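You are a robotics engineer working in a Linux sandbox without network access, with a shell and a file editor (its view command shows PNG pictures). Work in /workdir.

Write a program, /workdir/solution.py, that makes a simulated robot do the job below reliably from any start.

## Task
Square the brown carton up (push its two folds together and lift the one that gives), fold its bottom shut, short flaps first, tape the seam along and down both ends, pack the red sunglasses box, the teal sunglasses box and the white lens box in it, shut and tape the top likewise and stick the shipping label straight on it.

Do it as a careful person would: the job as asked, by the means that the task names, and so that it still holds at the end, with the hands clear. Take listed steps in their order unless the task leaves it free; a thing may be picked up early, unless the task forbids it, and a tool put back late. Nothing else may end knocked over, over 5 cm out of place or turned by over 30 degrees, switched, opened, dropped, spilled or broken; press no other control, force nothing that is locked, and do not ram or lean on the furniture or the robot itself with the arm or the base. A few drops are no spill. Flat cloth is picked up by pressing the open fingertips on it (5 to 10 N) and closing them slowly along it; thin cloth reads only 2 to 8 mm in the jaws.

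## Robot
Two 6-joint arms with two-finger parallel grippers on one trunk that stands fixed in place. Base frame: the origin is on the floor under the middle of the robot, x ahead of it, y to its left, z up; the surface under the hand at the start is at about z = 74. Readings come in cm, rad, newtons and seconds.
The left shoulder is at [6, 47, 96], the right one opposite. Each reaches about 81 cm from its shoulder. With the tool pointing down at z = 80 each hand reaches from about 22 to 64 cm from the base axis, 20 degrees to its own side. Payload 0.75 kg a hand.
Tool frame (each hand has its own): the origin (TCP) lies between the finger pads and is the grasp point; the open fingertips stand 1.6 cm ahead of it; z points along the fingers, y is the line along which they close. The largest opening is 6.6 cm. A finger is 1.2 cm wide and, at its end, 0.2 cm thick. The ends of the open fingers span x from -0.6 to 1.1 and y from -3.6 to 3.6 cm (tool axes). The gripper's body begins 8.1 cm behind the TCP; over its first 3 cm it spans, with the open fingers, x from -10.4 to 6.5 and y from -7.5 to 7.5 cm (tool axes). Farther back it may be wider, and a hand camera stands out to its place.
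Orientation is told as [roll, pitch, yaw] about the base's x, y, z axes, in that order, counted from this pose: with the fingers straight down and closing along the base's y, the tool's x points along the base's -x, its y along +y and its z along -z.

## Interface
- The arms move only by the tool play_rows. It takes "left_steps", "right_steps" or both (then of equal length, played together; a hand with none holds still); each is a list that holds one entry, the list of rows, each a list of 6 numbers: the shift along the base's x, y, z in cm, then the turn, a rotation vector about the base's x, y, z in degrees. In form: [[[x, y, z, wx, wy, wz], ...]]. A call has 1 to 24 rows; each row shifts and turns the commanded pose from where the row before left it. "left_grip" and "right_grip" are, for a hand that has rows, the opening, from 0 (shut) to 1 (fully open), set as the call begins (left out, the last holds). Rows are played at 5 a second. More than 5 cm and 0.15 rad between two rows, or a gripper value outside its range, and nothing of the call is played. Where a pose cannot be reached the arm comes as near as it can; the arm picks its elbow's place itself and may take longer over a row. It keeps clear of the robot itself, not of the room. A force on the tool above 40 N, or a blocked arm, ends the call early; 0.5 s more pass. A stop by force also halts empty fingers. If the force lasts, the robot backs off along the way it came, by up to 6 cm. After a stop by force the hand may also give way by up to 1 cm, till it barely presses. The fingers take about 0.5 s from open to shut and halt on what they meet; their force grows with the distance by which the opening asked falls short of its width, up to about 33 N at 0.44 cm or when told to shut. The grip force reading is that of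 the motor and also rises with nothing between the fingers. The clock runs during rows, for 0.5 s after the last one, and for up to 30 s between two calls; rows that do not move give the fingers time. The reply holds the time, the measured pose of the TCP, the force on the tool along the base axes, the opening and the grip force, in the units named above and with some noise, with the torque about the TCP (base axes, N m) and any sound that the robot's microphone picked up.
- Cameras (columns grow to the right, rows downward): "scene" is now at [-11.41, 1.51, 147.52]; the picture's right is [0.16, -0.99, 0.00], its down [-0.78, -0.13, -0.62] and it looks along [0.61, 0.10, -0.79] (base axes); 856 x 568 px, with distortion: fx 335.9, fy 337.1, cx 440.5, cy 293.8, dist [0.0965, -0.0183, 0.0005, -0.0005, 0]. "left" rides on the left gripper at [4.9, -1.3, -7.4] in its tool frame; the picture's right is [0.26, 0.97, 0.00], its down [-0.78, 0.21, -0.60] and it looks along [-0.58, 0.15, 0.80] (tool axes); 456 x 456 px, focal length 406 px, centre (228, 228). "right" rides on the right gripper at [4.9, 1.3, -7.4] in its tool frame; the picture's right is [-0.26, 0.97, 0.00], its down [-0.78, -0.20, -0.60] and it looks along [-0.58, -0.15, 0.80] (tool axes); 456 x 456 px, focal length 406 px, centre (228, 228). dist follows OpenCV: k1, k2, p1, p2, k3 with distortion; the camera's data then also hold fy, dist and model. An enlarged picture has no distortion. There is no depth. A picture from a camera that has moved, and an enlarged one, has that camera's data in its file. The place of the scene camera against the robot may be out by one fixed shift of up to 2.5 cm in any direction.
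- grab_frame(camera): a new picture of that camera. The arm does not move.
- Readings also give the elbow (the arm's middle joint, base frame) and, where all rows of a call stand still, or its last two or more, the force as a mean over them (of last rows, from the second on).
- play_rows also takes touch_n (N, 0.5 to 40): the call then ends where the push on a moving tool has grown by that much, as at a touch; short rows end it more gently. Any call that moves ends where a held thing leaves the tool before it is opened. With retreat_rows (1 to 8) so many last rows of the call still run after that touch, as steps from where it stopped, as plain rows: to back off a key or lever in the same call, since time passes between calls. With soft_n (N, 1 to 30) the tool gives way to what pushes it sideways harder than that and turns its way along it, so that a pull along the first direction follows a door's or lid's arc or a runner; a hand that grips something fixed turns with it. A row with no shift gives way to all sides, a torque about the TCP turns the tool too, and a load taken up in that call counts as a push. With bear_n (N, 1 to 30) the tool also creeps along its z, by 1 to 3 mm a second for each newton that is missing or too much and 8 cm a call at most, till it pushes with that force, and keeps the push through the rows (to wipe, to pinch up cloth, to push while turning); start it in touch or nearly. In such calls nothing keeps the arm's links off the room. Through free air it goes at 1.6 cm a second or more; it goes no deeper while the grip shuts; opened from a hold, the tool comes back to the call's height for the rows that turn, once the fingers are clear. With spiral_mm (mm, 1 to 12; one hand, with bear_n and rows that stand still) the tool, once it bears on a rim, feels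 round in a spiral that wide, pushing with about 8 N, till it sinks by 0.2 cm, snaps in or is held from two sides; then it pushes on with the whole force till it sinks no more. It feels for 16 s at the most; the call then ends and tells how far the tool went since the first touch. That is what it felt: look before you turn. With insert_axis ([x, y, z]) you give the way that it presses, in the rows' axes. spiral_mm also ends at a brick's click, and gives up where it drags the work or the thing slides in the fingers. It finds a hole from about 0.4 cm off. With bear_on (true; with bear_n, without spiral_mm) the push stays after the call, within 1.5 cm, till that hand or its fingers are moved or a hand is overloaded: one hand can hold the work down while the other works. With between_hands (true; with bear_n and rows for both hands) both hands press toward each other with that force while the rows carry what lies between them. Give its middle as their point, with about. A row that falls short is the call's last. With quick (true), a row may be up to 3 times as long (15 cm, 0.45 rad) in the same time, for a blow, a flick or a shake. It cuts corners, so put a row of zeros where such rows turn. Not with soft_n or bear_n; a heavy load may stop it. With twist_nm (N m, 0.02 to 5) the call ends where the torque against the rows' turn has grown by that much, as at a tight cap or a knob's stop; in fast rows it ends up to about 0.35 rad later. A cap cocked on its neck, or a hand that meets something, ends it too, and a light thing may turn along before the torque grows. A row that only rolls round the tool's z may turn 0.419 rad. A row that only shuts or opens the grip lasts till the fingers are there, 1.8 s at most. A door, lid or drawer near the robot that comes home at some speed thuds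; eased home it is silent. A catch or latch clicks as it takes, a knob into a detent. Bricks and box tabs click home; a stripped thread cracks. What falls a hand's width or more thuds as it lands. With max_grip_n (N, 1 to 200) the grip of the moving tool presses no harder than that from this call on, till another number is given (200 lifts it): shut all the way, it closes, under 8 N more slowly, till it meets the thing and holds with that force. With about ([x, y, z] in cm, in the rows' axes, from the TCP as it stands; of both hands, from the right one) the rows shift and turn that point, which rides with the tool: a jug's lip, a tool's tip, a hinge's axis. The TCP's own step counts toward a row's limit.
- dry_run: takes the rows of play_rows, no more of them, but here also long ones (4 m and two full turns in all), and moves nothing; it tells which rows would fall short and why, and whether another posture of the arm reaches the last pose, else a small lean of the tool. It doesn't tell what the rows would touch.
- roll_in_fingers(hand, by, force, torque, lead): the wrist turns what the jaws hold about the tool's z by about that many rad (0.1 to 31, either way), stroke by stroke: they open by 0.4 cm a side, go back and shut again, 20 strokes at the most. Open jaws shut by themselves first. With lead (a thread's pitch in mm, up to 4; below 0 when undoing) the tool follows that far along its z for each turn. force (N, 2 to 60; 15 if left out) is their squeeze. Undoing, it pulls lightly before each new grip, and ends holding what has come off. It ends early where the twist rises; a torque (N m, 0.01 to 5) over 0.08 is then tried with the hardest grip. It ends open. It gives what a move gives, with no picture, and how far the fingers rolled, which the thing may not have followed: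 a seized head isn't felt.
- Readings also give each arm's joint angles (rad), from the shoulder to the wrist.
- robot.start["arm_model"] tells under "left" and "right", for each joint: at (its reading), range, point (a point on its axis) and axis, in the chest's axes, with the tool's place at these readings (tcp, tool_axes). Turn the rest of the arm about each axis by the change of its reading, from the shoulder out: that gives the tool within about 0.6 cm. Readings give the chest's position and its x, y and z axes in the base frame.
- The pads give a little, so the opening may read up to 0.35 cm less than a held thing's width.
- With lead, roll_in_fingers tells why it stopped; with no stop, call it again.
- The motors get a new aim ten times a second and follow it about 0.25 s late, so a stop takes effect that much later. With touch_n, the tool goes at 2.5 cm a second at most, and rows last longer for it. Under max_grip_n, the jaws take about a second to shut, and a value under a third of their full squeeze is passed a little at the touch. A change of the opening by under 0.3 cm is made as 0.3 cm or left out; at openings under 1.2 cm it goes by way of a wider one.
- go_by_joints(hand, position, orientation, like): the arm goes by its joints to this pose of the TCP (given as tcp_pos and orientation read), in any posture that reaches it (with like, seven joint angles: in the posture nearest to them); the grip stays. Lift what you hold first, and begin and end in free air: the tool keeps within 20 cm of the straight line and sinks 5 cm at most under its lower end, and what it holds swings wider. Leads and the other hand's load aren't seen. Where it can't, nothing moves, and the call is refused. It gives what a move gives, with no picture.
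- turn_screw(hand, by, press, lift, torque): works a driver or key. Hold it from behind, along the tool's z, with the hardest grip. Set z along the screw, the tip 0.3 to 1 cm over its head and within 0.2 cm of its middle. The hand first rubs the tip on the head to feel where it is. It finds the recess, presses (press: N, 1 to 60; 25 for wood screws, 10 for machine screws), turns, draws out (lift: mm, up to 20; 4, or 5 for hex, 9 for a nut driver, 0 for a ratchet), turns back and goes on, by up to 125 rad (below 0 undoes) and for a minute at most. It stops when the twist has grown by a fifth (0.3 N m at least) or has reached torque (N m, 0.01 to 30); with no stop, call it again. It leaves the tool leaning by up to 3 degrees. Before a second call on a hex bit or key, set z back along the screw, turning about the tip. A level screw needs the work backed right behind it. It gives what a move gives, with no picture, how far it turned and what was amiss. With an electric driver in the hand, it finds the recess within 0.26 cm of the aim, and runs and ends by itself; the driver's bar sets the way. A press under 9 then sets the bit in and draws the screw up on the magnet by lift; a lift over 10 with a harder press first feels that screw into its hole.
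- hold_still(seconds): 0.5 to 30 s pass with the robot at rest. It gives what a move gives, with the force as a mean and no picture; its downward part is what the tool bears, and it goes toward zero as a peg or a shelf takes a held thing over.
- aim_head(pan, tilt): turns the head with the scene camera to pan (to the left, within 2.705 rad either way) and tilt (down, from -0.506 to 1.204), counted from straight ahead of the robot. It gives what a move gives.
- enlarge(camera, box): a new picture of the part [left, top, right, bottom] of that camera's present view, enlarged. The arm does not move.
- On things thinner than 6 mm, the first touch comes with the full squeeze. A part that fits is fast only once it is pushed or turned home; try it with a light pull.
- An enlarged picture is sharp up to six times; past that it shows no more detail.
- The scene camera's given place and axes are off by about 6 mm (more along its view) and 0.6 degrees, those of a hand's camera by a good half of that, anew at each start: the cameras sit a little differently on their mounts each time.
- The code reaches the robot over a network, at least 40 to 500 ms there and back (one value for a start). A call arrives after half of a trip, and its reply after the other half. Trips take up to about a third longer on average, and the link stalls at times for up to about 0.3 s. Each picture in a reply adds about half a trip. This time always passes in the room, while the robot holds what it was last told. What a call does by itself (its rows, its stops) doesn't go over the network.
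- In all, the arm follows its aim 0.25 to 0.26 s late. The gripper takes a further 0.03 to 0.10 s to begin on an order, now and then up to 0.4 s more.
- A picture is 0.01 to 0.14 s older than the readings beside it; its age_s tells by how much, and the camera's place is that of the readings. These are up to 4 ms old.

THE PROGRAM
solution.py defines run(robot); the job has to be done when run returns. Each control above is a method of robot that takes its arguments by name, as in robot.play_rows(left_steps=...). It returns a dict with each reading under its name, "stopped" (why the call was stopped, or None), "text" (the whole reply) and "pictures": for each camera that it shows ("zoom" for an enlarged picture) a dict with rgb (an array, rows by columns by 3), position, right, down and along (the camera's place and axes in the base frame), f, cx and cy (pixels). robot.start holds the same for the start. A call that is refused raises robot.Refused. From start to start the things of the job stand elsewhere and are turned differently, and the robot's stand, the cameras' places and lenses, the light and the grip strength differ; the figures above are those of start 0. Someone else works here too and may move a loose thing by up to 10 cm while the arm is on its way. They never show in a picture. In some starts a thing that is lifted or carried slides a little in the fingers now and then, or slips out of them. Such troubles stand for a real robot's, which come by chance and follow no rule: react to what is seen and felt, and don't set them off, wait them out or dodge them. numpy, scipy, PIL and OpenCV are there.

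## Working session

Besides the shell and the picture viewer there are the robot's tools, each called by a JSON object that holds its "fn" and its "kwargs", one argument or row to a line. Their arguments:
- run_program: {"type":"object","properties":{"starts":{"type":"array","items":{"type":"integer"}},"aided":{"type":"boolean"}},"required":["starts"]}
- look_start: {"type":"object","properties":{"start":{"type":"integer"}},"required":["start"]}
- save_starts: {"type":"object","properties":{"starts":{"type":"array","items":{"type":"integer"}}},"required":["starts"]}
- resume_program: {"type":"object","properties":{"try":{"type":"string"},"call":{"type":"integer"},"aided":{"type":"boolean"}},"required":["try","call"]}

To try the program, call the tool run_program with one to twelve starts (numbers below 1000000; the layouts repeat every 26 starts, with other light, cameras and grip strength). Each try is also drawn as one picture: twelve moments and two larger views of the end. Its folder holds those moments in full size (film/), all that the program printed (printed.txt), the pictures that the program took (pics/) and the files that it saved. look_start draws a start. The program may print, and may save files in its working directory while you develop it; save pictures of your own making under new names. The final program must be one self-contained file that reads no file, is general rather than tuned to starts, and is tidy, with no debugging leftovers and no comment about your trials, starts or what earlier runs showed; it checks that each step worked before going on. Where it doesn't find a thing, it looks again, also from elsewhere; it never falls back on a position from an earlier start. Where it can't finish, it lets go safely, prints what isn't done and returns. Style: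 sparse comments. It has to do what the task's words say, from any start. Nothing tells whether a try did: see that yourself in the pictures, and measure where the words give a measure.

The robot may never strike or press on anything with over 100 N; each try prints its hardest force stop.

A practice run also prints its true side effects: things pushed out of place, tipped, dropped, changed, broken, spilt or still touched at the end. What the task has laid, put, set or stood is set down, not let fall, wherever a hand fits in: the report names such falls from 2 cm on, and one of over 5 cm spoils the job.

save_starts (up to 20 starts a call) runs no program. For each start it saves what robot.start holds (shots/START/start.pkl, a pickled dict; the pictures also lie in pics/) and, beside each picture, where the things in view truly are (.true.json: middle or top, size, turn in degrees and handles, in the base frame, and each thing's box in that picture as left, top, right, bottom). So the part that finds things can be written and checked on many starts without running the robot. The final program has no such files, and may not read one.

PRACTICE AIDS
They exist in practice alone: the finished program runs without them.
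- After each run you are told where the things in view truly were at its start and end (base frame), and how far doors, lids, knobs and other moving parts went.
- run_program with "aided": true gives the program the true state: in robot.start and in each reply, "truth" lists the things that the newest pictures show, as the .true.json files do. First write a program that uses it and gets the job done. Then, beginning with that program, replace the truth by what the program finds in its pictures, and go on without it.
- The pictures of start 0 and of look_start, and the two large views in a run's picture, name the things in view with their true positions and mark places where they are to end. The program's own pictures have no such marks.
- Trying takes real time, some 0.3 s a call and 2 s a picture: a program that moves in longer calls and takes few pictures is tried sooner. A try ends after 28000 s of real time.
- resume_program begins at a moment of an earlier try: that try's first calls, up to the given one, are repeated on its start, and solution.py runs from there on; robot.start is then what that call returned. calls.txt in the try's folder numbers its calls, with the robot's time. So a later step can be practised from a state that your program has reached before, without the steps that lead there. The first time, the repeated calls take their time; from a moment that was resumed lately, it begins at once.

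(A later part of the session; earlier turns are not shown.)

View /workdir/tmp/m.png

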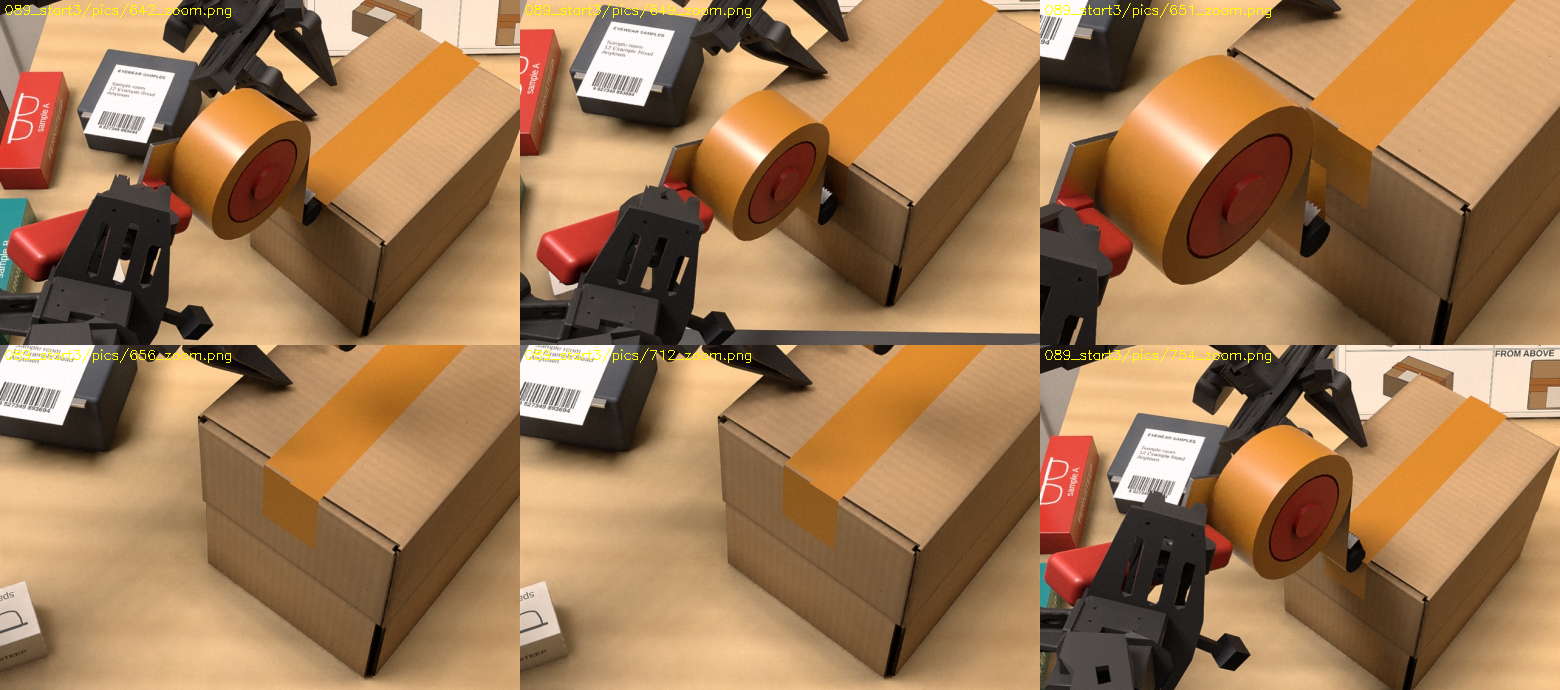

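```bash
cd /workdir && wc -l src/*.py dev/*.py
```

```text
   440 src/10_core.py
   206 src/20_things.py
   234 src/30_sight.py
   271 src/40_eye.py
   633 src/50_job.py
   150 src/60_tape.py
    70 src/70_label.py
   186 src/80_run.py
   139 src/base.py
    15 dev/d1.py
    29 dev/d2.py
    23 dev/gun.py
     1 dev/last2.py
   104 dev/log.py
    13 dev/t1.py
    28 dev/t10.py
     7 dev/t11.py
    18 dev/t12.py
    22 dev/t13.py
     5 dev/t14.py
    17 dev/t2.py
     8 dev/t3.py
    32 dev/t4.py
    22 dev/t5.py
     9 dev/t6.py
    24 dev/t7.py
     8 dev/t8.py
    17 dev/t9.py
   234 dev/truth.py
    32 dev/x.py
     7 dev/y.py
  3004 total
```

```bash
cd /workdir && cat src/60_tape.py && cat dev/log.py && cat dev/x.py
```

```text
    # ------------------------------------------------------------ the tape

    def take_gun(self):
        rig = self.rig
        self.find_gun()
        gun, options = self.items["gun"], []
        for twist in range(-12, 13, 4):
            at = gun.at(*GUN_GRIP), turn(EZ, twist) @ gun.axes @ GUN_TAKEN
            options.append((abs(twist) / 25, [shifted(at, z * EZ) for z in (15, 9, 0)]))
        path = self.plan("right", options, self.around("gun"), 4.6)
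        self.enter("right", path[1:], 4.6)
        down, hub = self.reach_down("right", path[2], 7), self.eye.hub(self.eye.zoom(gun.centre, 20))
        if down and (hub is None or norm(level(hub - gun.at(*GUN_PARTS[1][0]), 0)) < 1.2):
            rig.settle("right", path[2][0])
            rig.grip("right", 0, max_grip_n=200)
            note("gap gun", rig.gap("right"))
        if abs(rig.gap("right") - GUN_HANDLE[1]) > 0.7:
            rig.grip("right", 4.6)
            rig.nudge("right", 9 * EZ, speed=4)
            raise Trouble("the tape gun isn't where it was")
        self.gun_place = self.items.pop("gun"), rig.aim["right"]
        rig.nudge("right", 15 * EZ, speed=4)
        middle, axes = gun_in_hand(GUN_HOLD)
        rig.load["right"] = np.c_[middle + GUN_BALLS[:, :3] @ axes.T, GUN_BALLS[:, 3]]

    def return_gun(self):
        rig, (gun, at) = self.rig, self.gun_place
        self.enter("right", [shifted(at, 15 * EZ), at])
        rig.move({"right": shifted(at, 6 * EZ)}, speed=4)
        rig.move({"right": at}, speed=2)
        self.eye.show("gun down", gun.centre, 16)
        rig.grip("right", 4.6)
        rig.load["right"], self.items["gun"] = np.zeros((0, 4)), gun
        rig.nudge("right", 10 * EZ, speed=4)

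    def hold_seam(self, stroke):
        """Presses both long flaps shut with the left fingers, near the end that is taped last."""
        rig, (way, across, _) = self.rig, stroke.axes.T
        gun = np.vstack([rig.balls("right", stroke.pose(x, 0, 1, stroke.TOP), 2.2) for x in (-13, -7, -2)])
        options = []
        for lean, q, x in product((20, 30, 40, 50), (1, -1), (7, 8.5, 10)):
            R = tool(-cos(lean) * EZ - sin(lean) * way, q * across)
            options.append((lean / 60 + (x - 7) / 6, [tip(stroke.place(x, 0, z), R) for z in (9, 3, 0)]))
        hold = self.plan("left", options, self.around("carton"), OPEN, [gun])
        self.enter("left", hold, OPEN)
        rig.move({"left": hold[1]}, speed=5)
        rig.move({"left": shifted(hold[2], 0.5 * EZ)}, speed=3, gaps={"left": 4.0})
        rig.move({"left": shifted(hold[2], -2.2 * EZ)}, speed=3, gaps={"left": 3.0})
        self.carton.flaps = dict.fromkeys(FLAPS, 89.0)

    def beside(self, stroke):
        """The left hand's way to hold the carton down beside the seam."""
        rig, (way, across, _) = self.rig, stroke.axes.T
        gun = np.vstack([rig.balls("right", pose) for pose in stroke.path()[3:]])
        options = []
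        for lean, aside, q, x in product((20, 30, 40, 50), range(-30, 31, 15), (1, -1), (-3, 0, 3, 6)):
            R = tool(-cos(lean) * EZ + sin(lean) * across + sin(aside) * way, q * way)
            options.append((lean / 80 + abs(aside) / 60, [tip(stroke.place(x, -6.3, z), R) for z in (5, 0)]))
        return self.plan("left", options, self.around("carton"), 4.0, [gun])

    def lay_tape(self, stroke):
        """Rolls up one end, along the seam and down the other end."""
        rig, beside, end = self.rig, self.beside(stroke), stroke.END
        self.hold_seam(stroke)
        self.enter("right", stroke.path())
        stroke.look()
        stroke.go(-end - 2, stroke.DOWN)
        stroke.wall(1, -0.2)
        stroke.step(0, 3.5)
        stroke.go(-10.6, 2.8, stroke.TOP)
        for x in (-10.8, -10.8, -11.3, -8, -5.5, -3):
            stroke.along(x)
        self.carton.flaps = dict.fromkeys(FLAPS, 90.0)
        rig.nudge("left", 4 * EZ + 2 * stroke.axes[:, 0], speed=5)
        self.enter("left", beside, 4.0)
        rig.move({"left": shifted(beside[1], -1.6 * EZ)}, speed=4)
        for x in (0, 3, 6, 9, 11, 11.5):
            stroke.along(x)
        stroke.step(0, 4.5)
        stroke.go(end + 1.5, 2, stroke.NEAR)
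        stroke.go(end + 1.5, 0, stroke.NEAR)
        stroke.wall(-1, stroke.DOWN + 0.7)
        stroke.step(2.5, 0)
        stroke.step(0, 14)
        self.eye.show("taped", stroke.origin, 20)
        rig.nudge("left", 6 * EZ, speed=6)
        self.rest("left")
        rig.move({"right": [stroke.pose(x, 0, 9, rise) for x, rise in ((8, 45), (0, 70), (-12, 90))]}, speed=10, turning=20)

    def tape_seen(self, stroke):
        """Where there is tape: along the seam, and down the ends."""
        way, across, _ = stroke.axes.T
        view, end = self.eye.zoom(stroke.origin, 20), Carton.LONG + Carton.BOARD
        found = self.eye.tape_on(view, [stroke.place(x, 0, 0) for x in range(-11, 12, 2)] + [stroke.place(end, 0, -z) for z in (1, 3)], across)
        if found.all():
            view = self.peek("right", stroke.place(-end, 0, -2), unit(EZ - way), 24)
            found = np.r_[found, self.eye.tape_on(view, [stroke.place(-end, 0, -z) for z in (1, 3)], across)]
        note("tape", found.astype(int))
        return found

    # ------------------------------------------------------------ moving the shut carton

    def clasp(self, steps, swings):
        """Takes the carton by its ends, between two finger pads, and carries it through the steps.

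        Each gives the point between the pads, the carton's turn about the upright and the part of the hands' roll."""
        K, rig, ends = self.carton, self.rig, self.ends("short")
        axis = np.cross(EZ, K.b * np.sign(K.b[0]))

        def options(side):
            _, u, _ = K.hinge(*ends[side])
            for first, swing, q in product(range(-60, 16, 15), swings, (1, -1)):
                R = tool(sin(50) * u - cos(50) * EZ, q * (cos(50) * u + sin(50) * EZ))
                path = []
                for p, yaw, part in steps:
                    S = turn(EZ, yaw) @ turn(axis, first + part * swing) @ R
                    path.append(tip(p - 12.36 * turn(EZ, yaw) @ u + OPEN / 2 * q * S[:, 1], S))
                ready = shifted(path[0], -2.5 * u)
                cost = (swings[0] - swing) / 50 + abs(first + 0.4 * swings[0]) / 100
                yield cost, [shifted(ready, 5 * EZ), ready] + path + [shifted(path[-1], -3 * turn(EZ, yaw) @ u)], u, (first, swing, q)

        plan = self.pair(options, self.around("carton"), OPEN)
        paths, inward = ({s: plan[s][i] for s in SIDES} for i in (0, 1))
        self.approach(paths, OPEN)
        rig.move({s: paths[s][1] for s in SIDES}, speed=6)
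        for s in SIDES:
            rig.settle(s, paths[s][1][0])
        spans = []
        while len(spans) < 3 or spans[-3] - spans[-1] > 0.5 or spans[-1] > 2.5:
            if len(spans) > 10:
                raise Trouble("the carton isn't between the hands")
            rig.move({s: shifted(rig.aim[s], (0.5 if spans else 1.5) * inward[s]) for s in SIDES}, speed=3)
            spans.append(sum((paths[s][2][0] - rig.pose(s)[0]) @ inward[s] for s in SIDES))
        lag = {s: rig.aim[s][0] - paths[s][2][0] for s in SIDES}
        for i, (_, yaw, _) in enumerate(steps[1:] + steps[-1:]):
            rig.move({s: shifted(paths[s][3 + i], turn(EZ, yaw) @ lag[s]) for s in SIDES}, speed=4, turning=15)
            self.eye.show("clasp %d" % i, K.middle, 24)
        rig.move({s: shifted(rig.aim[s], 7 * EZ) for s in SIDES})

    def tip_over(self):
        """Lifts the carton by a top corner of each end and rolls it onto its side."""
        K = self.carton
        away = K.b * np.sign(K.b[0])
        axis, edge = np.cross(EZ, away), level(PLACE - 9.6 * away, TABLE)
        start = K.top - 6.3 * away - 2.3 * EZ
        over = [edge + turn(axis, t - 90) @ (16.8 * away + 15.2 * EZ) for t in (32, 45, 60, 76, 90)]
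        steps = [(start, 0), (start + 4 * EZ, 0.25), (level((start + over[0]) / 2, over[0][2] + 1.5), 0.6), (over[0] + 1.5 * EZ, 1)] + [(p, 1) for p in over[1:]]
        self.clasp([(p, 0, part) for p, part in steps], (75, 60, 45, 30))
        self.carton = Carton.lying(edge + 13.6 * away, azimuth(away) - 90, 90, True)


np.set_printoptions(suppress=True, precision=2, linewidth=200, legacy="1.25")
TRUTH, NOTES = {}, open("notes.txt", "w")


def note(*a):
    print("  ", *a, file=NOTES, flush=True)


class Logged:
    """Writes every call to log.txt."""
    def __init__(self, robot):
        self.r, self.start, self.Refused, self.n, self.f, self.rig = robot, robot.start, robot.Refused, 0, open("log.txt", "w"), None

    def __getattr__(self, name):
        def call(**kw):
            s = getattr(self.r, name)(**kw)
            self.n += 1
            if "truth" in s:
                TRUTH.update({t["name"].replace("brown carton ", ""): dict(t, n=self.n) for t in s["truth"]})
            line = "%d %s %s" % (self.n, name[:5], {k: (round(v, 2) if isinstance(v, float) else v) for k, v in kw.items() if "steps" not in k and k not in ("position", "orientation", "like", "box")} or "")
            for side in SIDES:
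                if side + "_steps" in kw or kw.get("hand") == side or name == "hold_still":
                    R = Rotation.from_euler("xyz", s[side + "_orientation"]).as_matrix() @ DOWN
                    d = np.sum(kw.get(side + "_steps", [[[0] * 6]])[0], 0)
                    line += " %s d%s tip%s F%s g%.1f" % (side[0].upper(), np.round(d[:3], 1), np.round(vec(*s[side + "_tcp_pos"]) + 1.6 * R[:, 2], 1), np.round(s[side + "_wrist_force"]), s[side + "_finger_gap"])
            self.f.write(line + (" STOP " + str(s["stopped"]) if s.get("stopped") else "") + " " + str(s.get("sound", "") or "") + "\n")
            if "out of reach" in s.get("text", ""):
                self.f.write("   TEXT " + " ".join(l for l in s["text"].splitlines() if "reach" in l)[:600] + str([np.degrees(s[k + "_joint angles"]).round() for k in SIDES]) + "\n")
            self.f.flush()
            return s
        return call


def mark(j, tag):
    """A point to resume from."""
    import pickle
    if not isinstance(j.rig.robot, Logged):
        return
    def flat(o):
        return ("obj", type(o).__name__, {k: v for k, v in o.__dict__.items() if k != "rgb"}) if isinstance(o, (Item, Carton, View)) else {k: flat(v) for k, v in o.items()} if isinstance(o, dict) else type(o)(map(flat, o)) if type(o) in (tuple, list) else o
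    n = j.rig.robot.n + globals().get("BASE", 0)
    keep = {"job": flat({k: v for k, v in j.__dict__.items() if k not in ("rig", "eye")}), "order": j.rig.order, "offsets": j.rig.offsets, "lost": j.rig.lost, "load": j.rig.load, "n": n,
            "eye": flat({k: v for k, v in j.eye.__dict__.items() if k in ("correction", "near", "edge", "sightings", "touches")})}
    if keep["eye"].get("frame"): keep["eye"]["frame"] = dict(keep["eye"]["frame"], rgb=np.zeros((568, 856, 3), np.uint8)[:0])
    pickle.dump(keep, open("mark_%d.pkl" % n, "wb"))
    note("MARK", tag, n)
    j.rig.robot.f.write("MARK %s\n" % tag)


def resumed(robot):
    import pickle, base64
    global BASE
    def back(o):
        if isinstance(o, tuple) and len(o) == 3 and isinstance(o[0], str) and o[0] == "obj":
            x = object.__new__(globals()[o[1]]); x.__dict__.update(o[2]); return x
        return {k: back(v) for k, v in o.items()} if isinstance(o, dict) else type(o)(map(back, o)) if type(o) in (tuple, list) else o
    keep = pickle.loads(base64.b64decode(STATE))
    j = Job(Logged(robot))
    j.__dict__.update(back(keep["job"])); j.eye.__dict__.update(back(keep["eye"]))
    j.eye.scene()
    j.rig.order, j.rig.offsets, j.rig.lost, BASE = keep["order"], keep["offsets"], keep["lost"], keep["n"]
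    j.rig.load = keep.get("load", j.rig.load)
    return j




def show(self, tag, p=None, r=24):
    t = {k.replace(" flap", "").replace("bottom", "B").replace("top", "T"): round(v["now"]) for k, v in TRUTH.items() if "now" in v and v["n"] >= self.rig.robot.n - 3}
    if any(w in tag for w in SHOW):
        self.zoom(vec(42, -10, 85) if p is None else p, r)
        note("show", tag, self.rig.robot.n)


Eye.show, SHOW, TROUBLES, LAST = show, (), 2, 99
_persist_look = Job.look


def look(self):
    K = _persist_look(self)
    t = TRUTH.get("brown carton", {})
    a = {k.split()[0][0] + k.split()[1][0]: round(v["now"]) for k, v in TRUTH.items() if "now" in v and v["n"] >= self.rig.robot.n - 2}
    note("LOOK", self.rig.robot.n + globals().get("BASE", 0), "lies" if K.lies else "z%.0f" % K.middle[2], Eye.row(K).round(1), "| truth", t.get("centre"), t.get("yaw"), str(a).replace("'", "").replace(": ", ""))
    return K


Job.look = look


def run(robot):
    import time
    j = resumed(robot) if "STATE" in globals() else Job(Logged(robot))
    try:
        for i, (what, step, rounds) in enumerate(j.steps()):
            if getattr(j, "stage", 0) <= i <= LAST:
                j.stage = i
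                j.persist(step, rounds)
        j.rest()
        print("DONE")
    except Trouble as trouble:
        print("FAILED", what, trouble)
    print("cpu", round(time.process_time()))
def wall(self, way, z, give=0.07, deep=2):
    gap, up = self.rig.gap("right"), np.sign(z - self.at[2])
    for _ in range(16):
        if self.rig.gap("right") < gap + give and abs(self.at[0]) > self.END - deep:
            self.step(0.5 * way, 0)
    x = self.at[0]; tell(self)
    for _ in range(12):
        if up * (z - self.at[2]) > 0.2:
            self.step(0.5 * (x - self.at[0]), up * np.clip(0.7 * abs(z - self.at[2]), 0.6, 1.5))
    tell(self)
def tell(self):
    if self.at[0]>0:
        a=self.at; h=self.hold; self.look(); note("W",self.rig.robot.n,a.round(1),"seen",self.at.round(1),h.round(1),self.hold.round(1),(self.rig.force("right")@self.axes).round(),self.rig.gap("right")); self.hold=h
def trials(self, way, z):
    if way>0: return wall(self,way,z)
    e=self.END
    for rise,give,deep in ((28,0.07,2),(24,0.18,3.2),(33,0.18,3.2)):
        self.go(e+1.5,2,rise); self.go(e+1.5,0,rise)
        wall(self,way,z,give,deep)
        self.step(2.5+deep-2,0); self.eye.zoom(self.place(13,0,-3),10); self.step(0,9); self.step(-9,9,60)
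        v=self.eye.zoom(self.place(13,0,-3),12); got=self.eye.tape_on(v,[self.place(12.4,0,-z) for z in (1,3,5)],self.axes[:,1]); note("TRIAL",rise,give,self.rig.robot.n,got)
        self.go(e+1.5,4,39)
        if got.all(): break
Stroke.wall=trials
_lay=Job.lay_tape
def lay(self,s):
    _lay(self,s); self.return_gun(); K=self.look(); s=Stroke(self.eye,K); self.tape_seen(s)
    v=self.peek("right", s.place(-12.4, 0, -2), unit(EZ - s.axes[:,0]), 24)
    note(self.eye.tape_on(v,[s.place(-12.4,0,-z) for z in (1,3,5)],s.axes[:,1]))
    raise SystemExit
Job.lay_tape=lay
TROUBLES=0
```

```bash
cd /workdir && cat src/20_things.py
```

```text
# ---------------------------------------------------------------- the things

BOXES = {"red": (16, 5.4, 4.2), "teal": (16, 5.4, 4.2), "white": (7, 5, 4)}
LANES = {"red": 1, "teal": -1, "white": 0}
FLAPS = [("short", -1), ("short", 1), ("long", -1), ("long", 1)]
PLACE, SEAM = vec(41, -14.3, 0), 140.0
FLAT = (41.4, 27.2, 1.3)
ON_FLAPS, ON_BOTTOM = TABLE + 13.6, TABLE + 5.46


class Item:
    """A thing that lies on the table."""

    def __init__(self, p, yaw, size):
        self.centre, self.yaw, self.size = level(p, TABLE + size[2] / 2), yaw, vec(*size)
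        self.axes = turn(EZ, yaw)

    def at(self, *local):
        return self.centre + self.axes @ local

    def block(self, room=0.0):
        return block(self.centre, self.axes, self.size + vec(2 * room, 2 * room, 0))

    def blocks(self):
        return gun_blocks(self.centre, self.axes) if self.size[0] == GUN[0] else [self.block()]

    def grasps(self, skew=False):
        """Ways to take a box by its long sides: (cost, pose in its own axes). Skew ones reach farther, but hold it less exactly."""
        skews = list(product((0, -10, 10, -20, 20), (0, -12, 12))) if skew else [(0, 0)]
        return [(abs(lean) / 50 + abs(aside) / 12 + abs(twist) / 15, tip(-0.2 * EZ, turn(EZ, twist) @ turn(EX, aside) @ leaning(flip, lean)))
                for flip in (0, 180) for lean in range(-50, 51, 10) for aside, twist in skews]

    def held(self, grasp, lift=0.0):
        return self.at(*grasp[0]) + lift * EZ, self.axes @ grasp[1]

    def balls(self, grasp):
        """The box as balls in the axes of the hand that holds it."""
        along = np.linspace(-1, 1, 5)[:, None] * EX * (self.size[0] / 2 - 2.4)
        return np.c_[(along - grasp[0]) @ grasp[1], np.full(5, 3.0)]

    def outline(self, room=0.0):
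        x, y = self.size[:2] / 2 + room
        edge = [(t * x, k * y, 0) for t in np.linspace(-1, 1, 9) for k in (-1, 0, 1)]
        return self.centre + np.array(edge) @ self.axes.T


class Carton:
    """The tube of four walls: a runs along the long ones, b along the short ones and up to the flaps in work.

    It is based when the other end is taped shut."""
    LONG, WIDE, WALL, FLAP, BOARD = 12.0, 8.5, 5.1, 8.5, 0.36

    def __init__(self, middle, a, up=EZ, corner=90.0, flaps=None, based=False):
        self.middle, self.a, self.up, self.corner, self.lies = middle, a, up, corner, up[2] < 0.5
        self.based = based if self.lies else middle[2] == ON_BOTTOM
        self.b, self.yaw = turn(up, corner) @ a, azimuth(a)
        self.flaps = flaps or dict.fromkeys(FLAPS, 0.0)

    @classmethod
    def lying(cls, foot, yaw, corner, based=False):
        """On a long wall, whose middle is at foot, with open flaps toward the robot."""
        a = heading(yaw)
        return cls(level(foot, TABLE + cls.BOARD) + cls.WIDE * (cos(corner) * a + sin(corner) * EZ), a, heading(yaw - 90), corner, None, based)

    @property
    def foot(self):
        return level(self.middle - self.WIDE * self.b, TABLE)

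    @property
    def sealed(self):
        return all(angle == 90 for angle in self.flaps.values())

    @property
    def axes(self):
        return np.column_stack([self.a, np.cross(self.up, self.a), self.up])

    @property
    def top(self):
        return self.middle + (self.WALL + self.BOARD) * self.up

    def hinge(self, kind, k):
        """The middle of a flap's crease, the way into the carton from there and half the crease."""
        if kind == "short":
            centre = self.middle + k * self.LONG * self.a + (self.WALL - self.BOARD) * self.up
            return centre, k * np.cross(self.up, self.b), self.WIDE * self.b
        return self.middle + k * self.WIDE * self.b + self.WALL * self.up, -k * np.cross(self.up, self.a), self.LONG * self.a

    def on_flap(self, kind, k, angle, out, along=0.0):
        """A point on the outer face of a flap that is folded in by this angle."""
        H, u, half = self.hinge(kind, k)
        s, c = sin(angle), cos(angle)
        return H + along * unit(half) + out * (s * u + c * self.up) + self.BOARD * (s * self.up - c * u)

    def flap(self, kind, k, angle):
        H, u, half = self.hinge(kind, k)
        d = sin(angle) * u + cos(angle) * self.up
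        axes = np.column_stack([unit(half), d, np.cross(unit(half), d)])
        return block(H + d * self.FLAP / 2, axes, (2 * norm(half), self.FLAP, 0.7))

    def walls(self):
        found = []
        for flap in FLAPS:
            H, u, half = self.hinge(*flap)
            height = 2 * self.WALL + self.FLAP
            found.append(block(H - self.up * height / 2, np.column_stack([unit(half), self.up, u]), (2 * norm(half), height, 0.7)))
        return found

    def blocks(self, *without):
        return self.walls() + [self.flap(*flap, angle) for flap, angle in self.flaps.items() if flap not in without]


def station(height):
    """Where the carton stands to be shut and taped."""
    return Carton(level(PLACE, height), heading(SEAM))


GUN, GUN_HANDLE = (30.7, 12.5, 5.8), (12.2, 2.3, 3.2)
GUN_PARTS = [((-9.2, -1.7, 0), (12.4, 2.4, 3.4)), ((3.8, 1.0, 0), (10.6, 10.6, 5.8)), ((10, -3.6, 0), (10.8, 5.4, 5.8))]
GUN_BALLS = np.array([(x, -1.7, 0, 1.8) for x in (-14, -10)] + [(3.8 + 2.6 * cos(t), 1 + 2.6 * sin(t), 0, 3.2) for t in range(0, 360, 60)]
                     + [(x, y, z, 1.6) for x, y in ((7, -4.5), (10.5, -3.5), (13.8, -4.6)) for z in (-1.5, 1.5)])
ROLLER, ROLLER_RADIUS = vec(14.2, -5.1, 0), 1.3

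# The gun's head sinks in the fingers until its handle rests against the hand.
GUN_GRIP, GUN_TAKEN, GUN_HELD = vec(-4.2, -1.7, -0.5), leaning(0, 37, 180), leaning(0, 49, 180)
GUN_HOLD = vec(-0.8, -0.3, -2, 0)


def gun_blocks(centre, axes):
    return [block(centre + axes @ at, axes, size) for at, size in GUN_PARTS]


def gun_in_hand(holds):
    """The gun's middle and axes in the tool's. A hold gives its slip along and across the handle, its swing, and how far it pries the jaws."""
    along, across, swing, pry = np.transpose(holds)
    axes = GUN_HELD.T @ Rotation.from_rotvec(np.radians(np.stack([-0.72 * pry, swing, pry], -1))).as_matrix()
    return -np.einsum("...ij,...j->...i", axes, GUN_GRIP + np.stack([along, 0.15 + 0.02 * pry, across], -1)), axes


class Stroke:
    """Leads the gun's roller along a seam by sight: x runs along the seam from its middle, y across it and z up.

    The rise is the gun's angle to the table. On the top it stands right over its roller; at the ends it gives in the jaws like a spring."""
    END = Carton.LONG + Carton.BOARD + ROLLER_RADIUS
    FAR, TOP, NEAR, DOWN = 98, 80, 39, -6.2

    def __init__(self, eye, carton):
        way = carton.a * np.sign(carton.a @ heading(SEAM))
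        self.eye, self.rig, self.origin, self.axes = eye, eye.rig, carton.top, np.column_stack([way, np.cross(EZ, way), EZ])
        self.hold, self.aim = GUN_HOLD, vec(-self.END - 3, 0, 5, self.FAR)

    def place(self, x, y, z):
        return self.origin + self.axes @ (x, y, z)

    def pose(self, x, y, z, rise, pry=0.0):
        middle, axes = gun_in_hand([*self.hold[:3], pry])
        R = self.axes @ np.array([[-cos(rise), -sin(rise), 0], [0, 0, 1], [-sin(rise), cos(rise), 0]]) @ axes.T
        return self.place(x, y, z) - R @ (middle + axes @ ROLLER), R

    def path(self):
        e = self.END
        return [self.pose(*self.aim), self.pose(-e, 0, self.DOWN, self.FAR), *(self.pose(x, 0, 1, self.TOP) for x in (-e, -3, 4, e)),
                *(self.pose(e + 1, 0, z, self.NEAR, -9) for z in (1, self.DOWN))]

    @property
    def at(self):
        (p, R), (middle, axes) = self.rig.pose("right"), gun_in_hand(self.hold)
        return (p + R @ (middle + axes @ ROLLER) - self.origin) @ self.axes

    def look(self):
        self.hold = self.eye.gun_held(self.hold)

    def step(self, dx, dz, rise=None):
        """Shifts the roller and steers it back onto the seam."""
        x, y, z, last = self.aim
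        self.aim = vec(x + dx, np.clip(y - np.clip(0.6 * self.at[1], -0.6, 0.6), -2, 2), z + dz, rise or last)
        self.rig.move({"right": self.pose(*self.aim, self.hold[3])}, speed=3.5, turning=12)
        if rise:
            self.look()

    def go(self, x, z, rise=None):
        for gain in (1, 0.8, 0.7, 0.7):
            self.step(gain * (x - self.at[0]), gain * (z - self.at[2]), rise)
            if norm((self.at - (x, 0, z)) / (1, 1, 1.4)) < 0.6:
                return

    def along(self, x):
        """Rolls on the top with a part of the arm's weight."""
        self.step(x - self.at[0], self.at[2] + 0.5 - self.aim[2], self.TOP)
        if self.at[2] < -1.5:
            raise Trouble("the roller has left the top")

    def wall(self, way, z):
        """Leans on the end wall that lies this way until the jaws begin to give, and rolls up or down to z."""
        gap, up = self.rig.gap("right"), np.sign(z - self.at[2])
        for _ in range(12):
            if self.rig.gap("right") < gap + 0.07 and abs(self.at[0]) > self.END - 2:
                self.step(0.5 * way, 0)
        x = self.at[0]
        for _ in range(12):
            if up * (z - self.at[2]) > 0.2:
                self.step(0.5 * (x - self.at[0]), up * np.clip(0.7 * abs(z - self.at[2]), 0.6, 1.5))


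LABEL, LABEL_HEIGHT, FEEDER = (11.4, 7.6, 0), TABLE + 7.5, (14.4, 12, 7.6)
```

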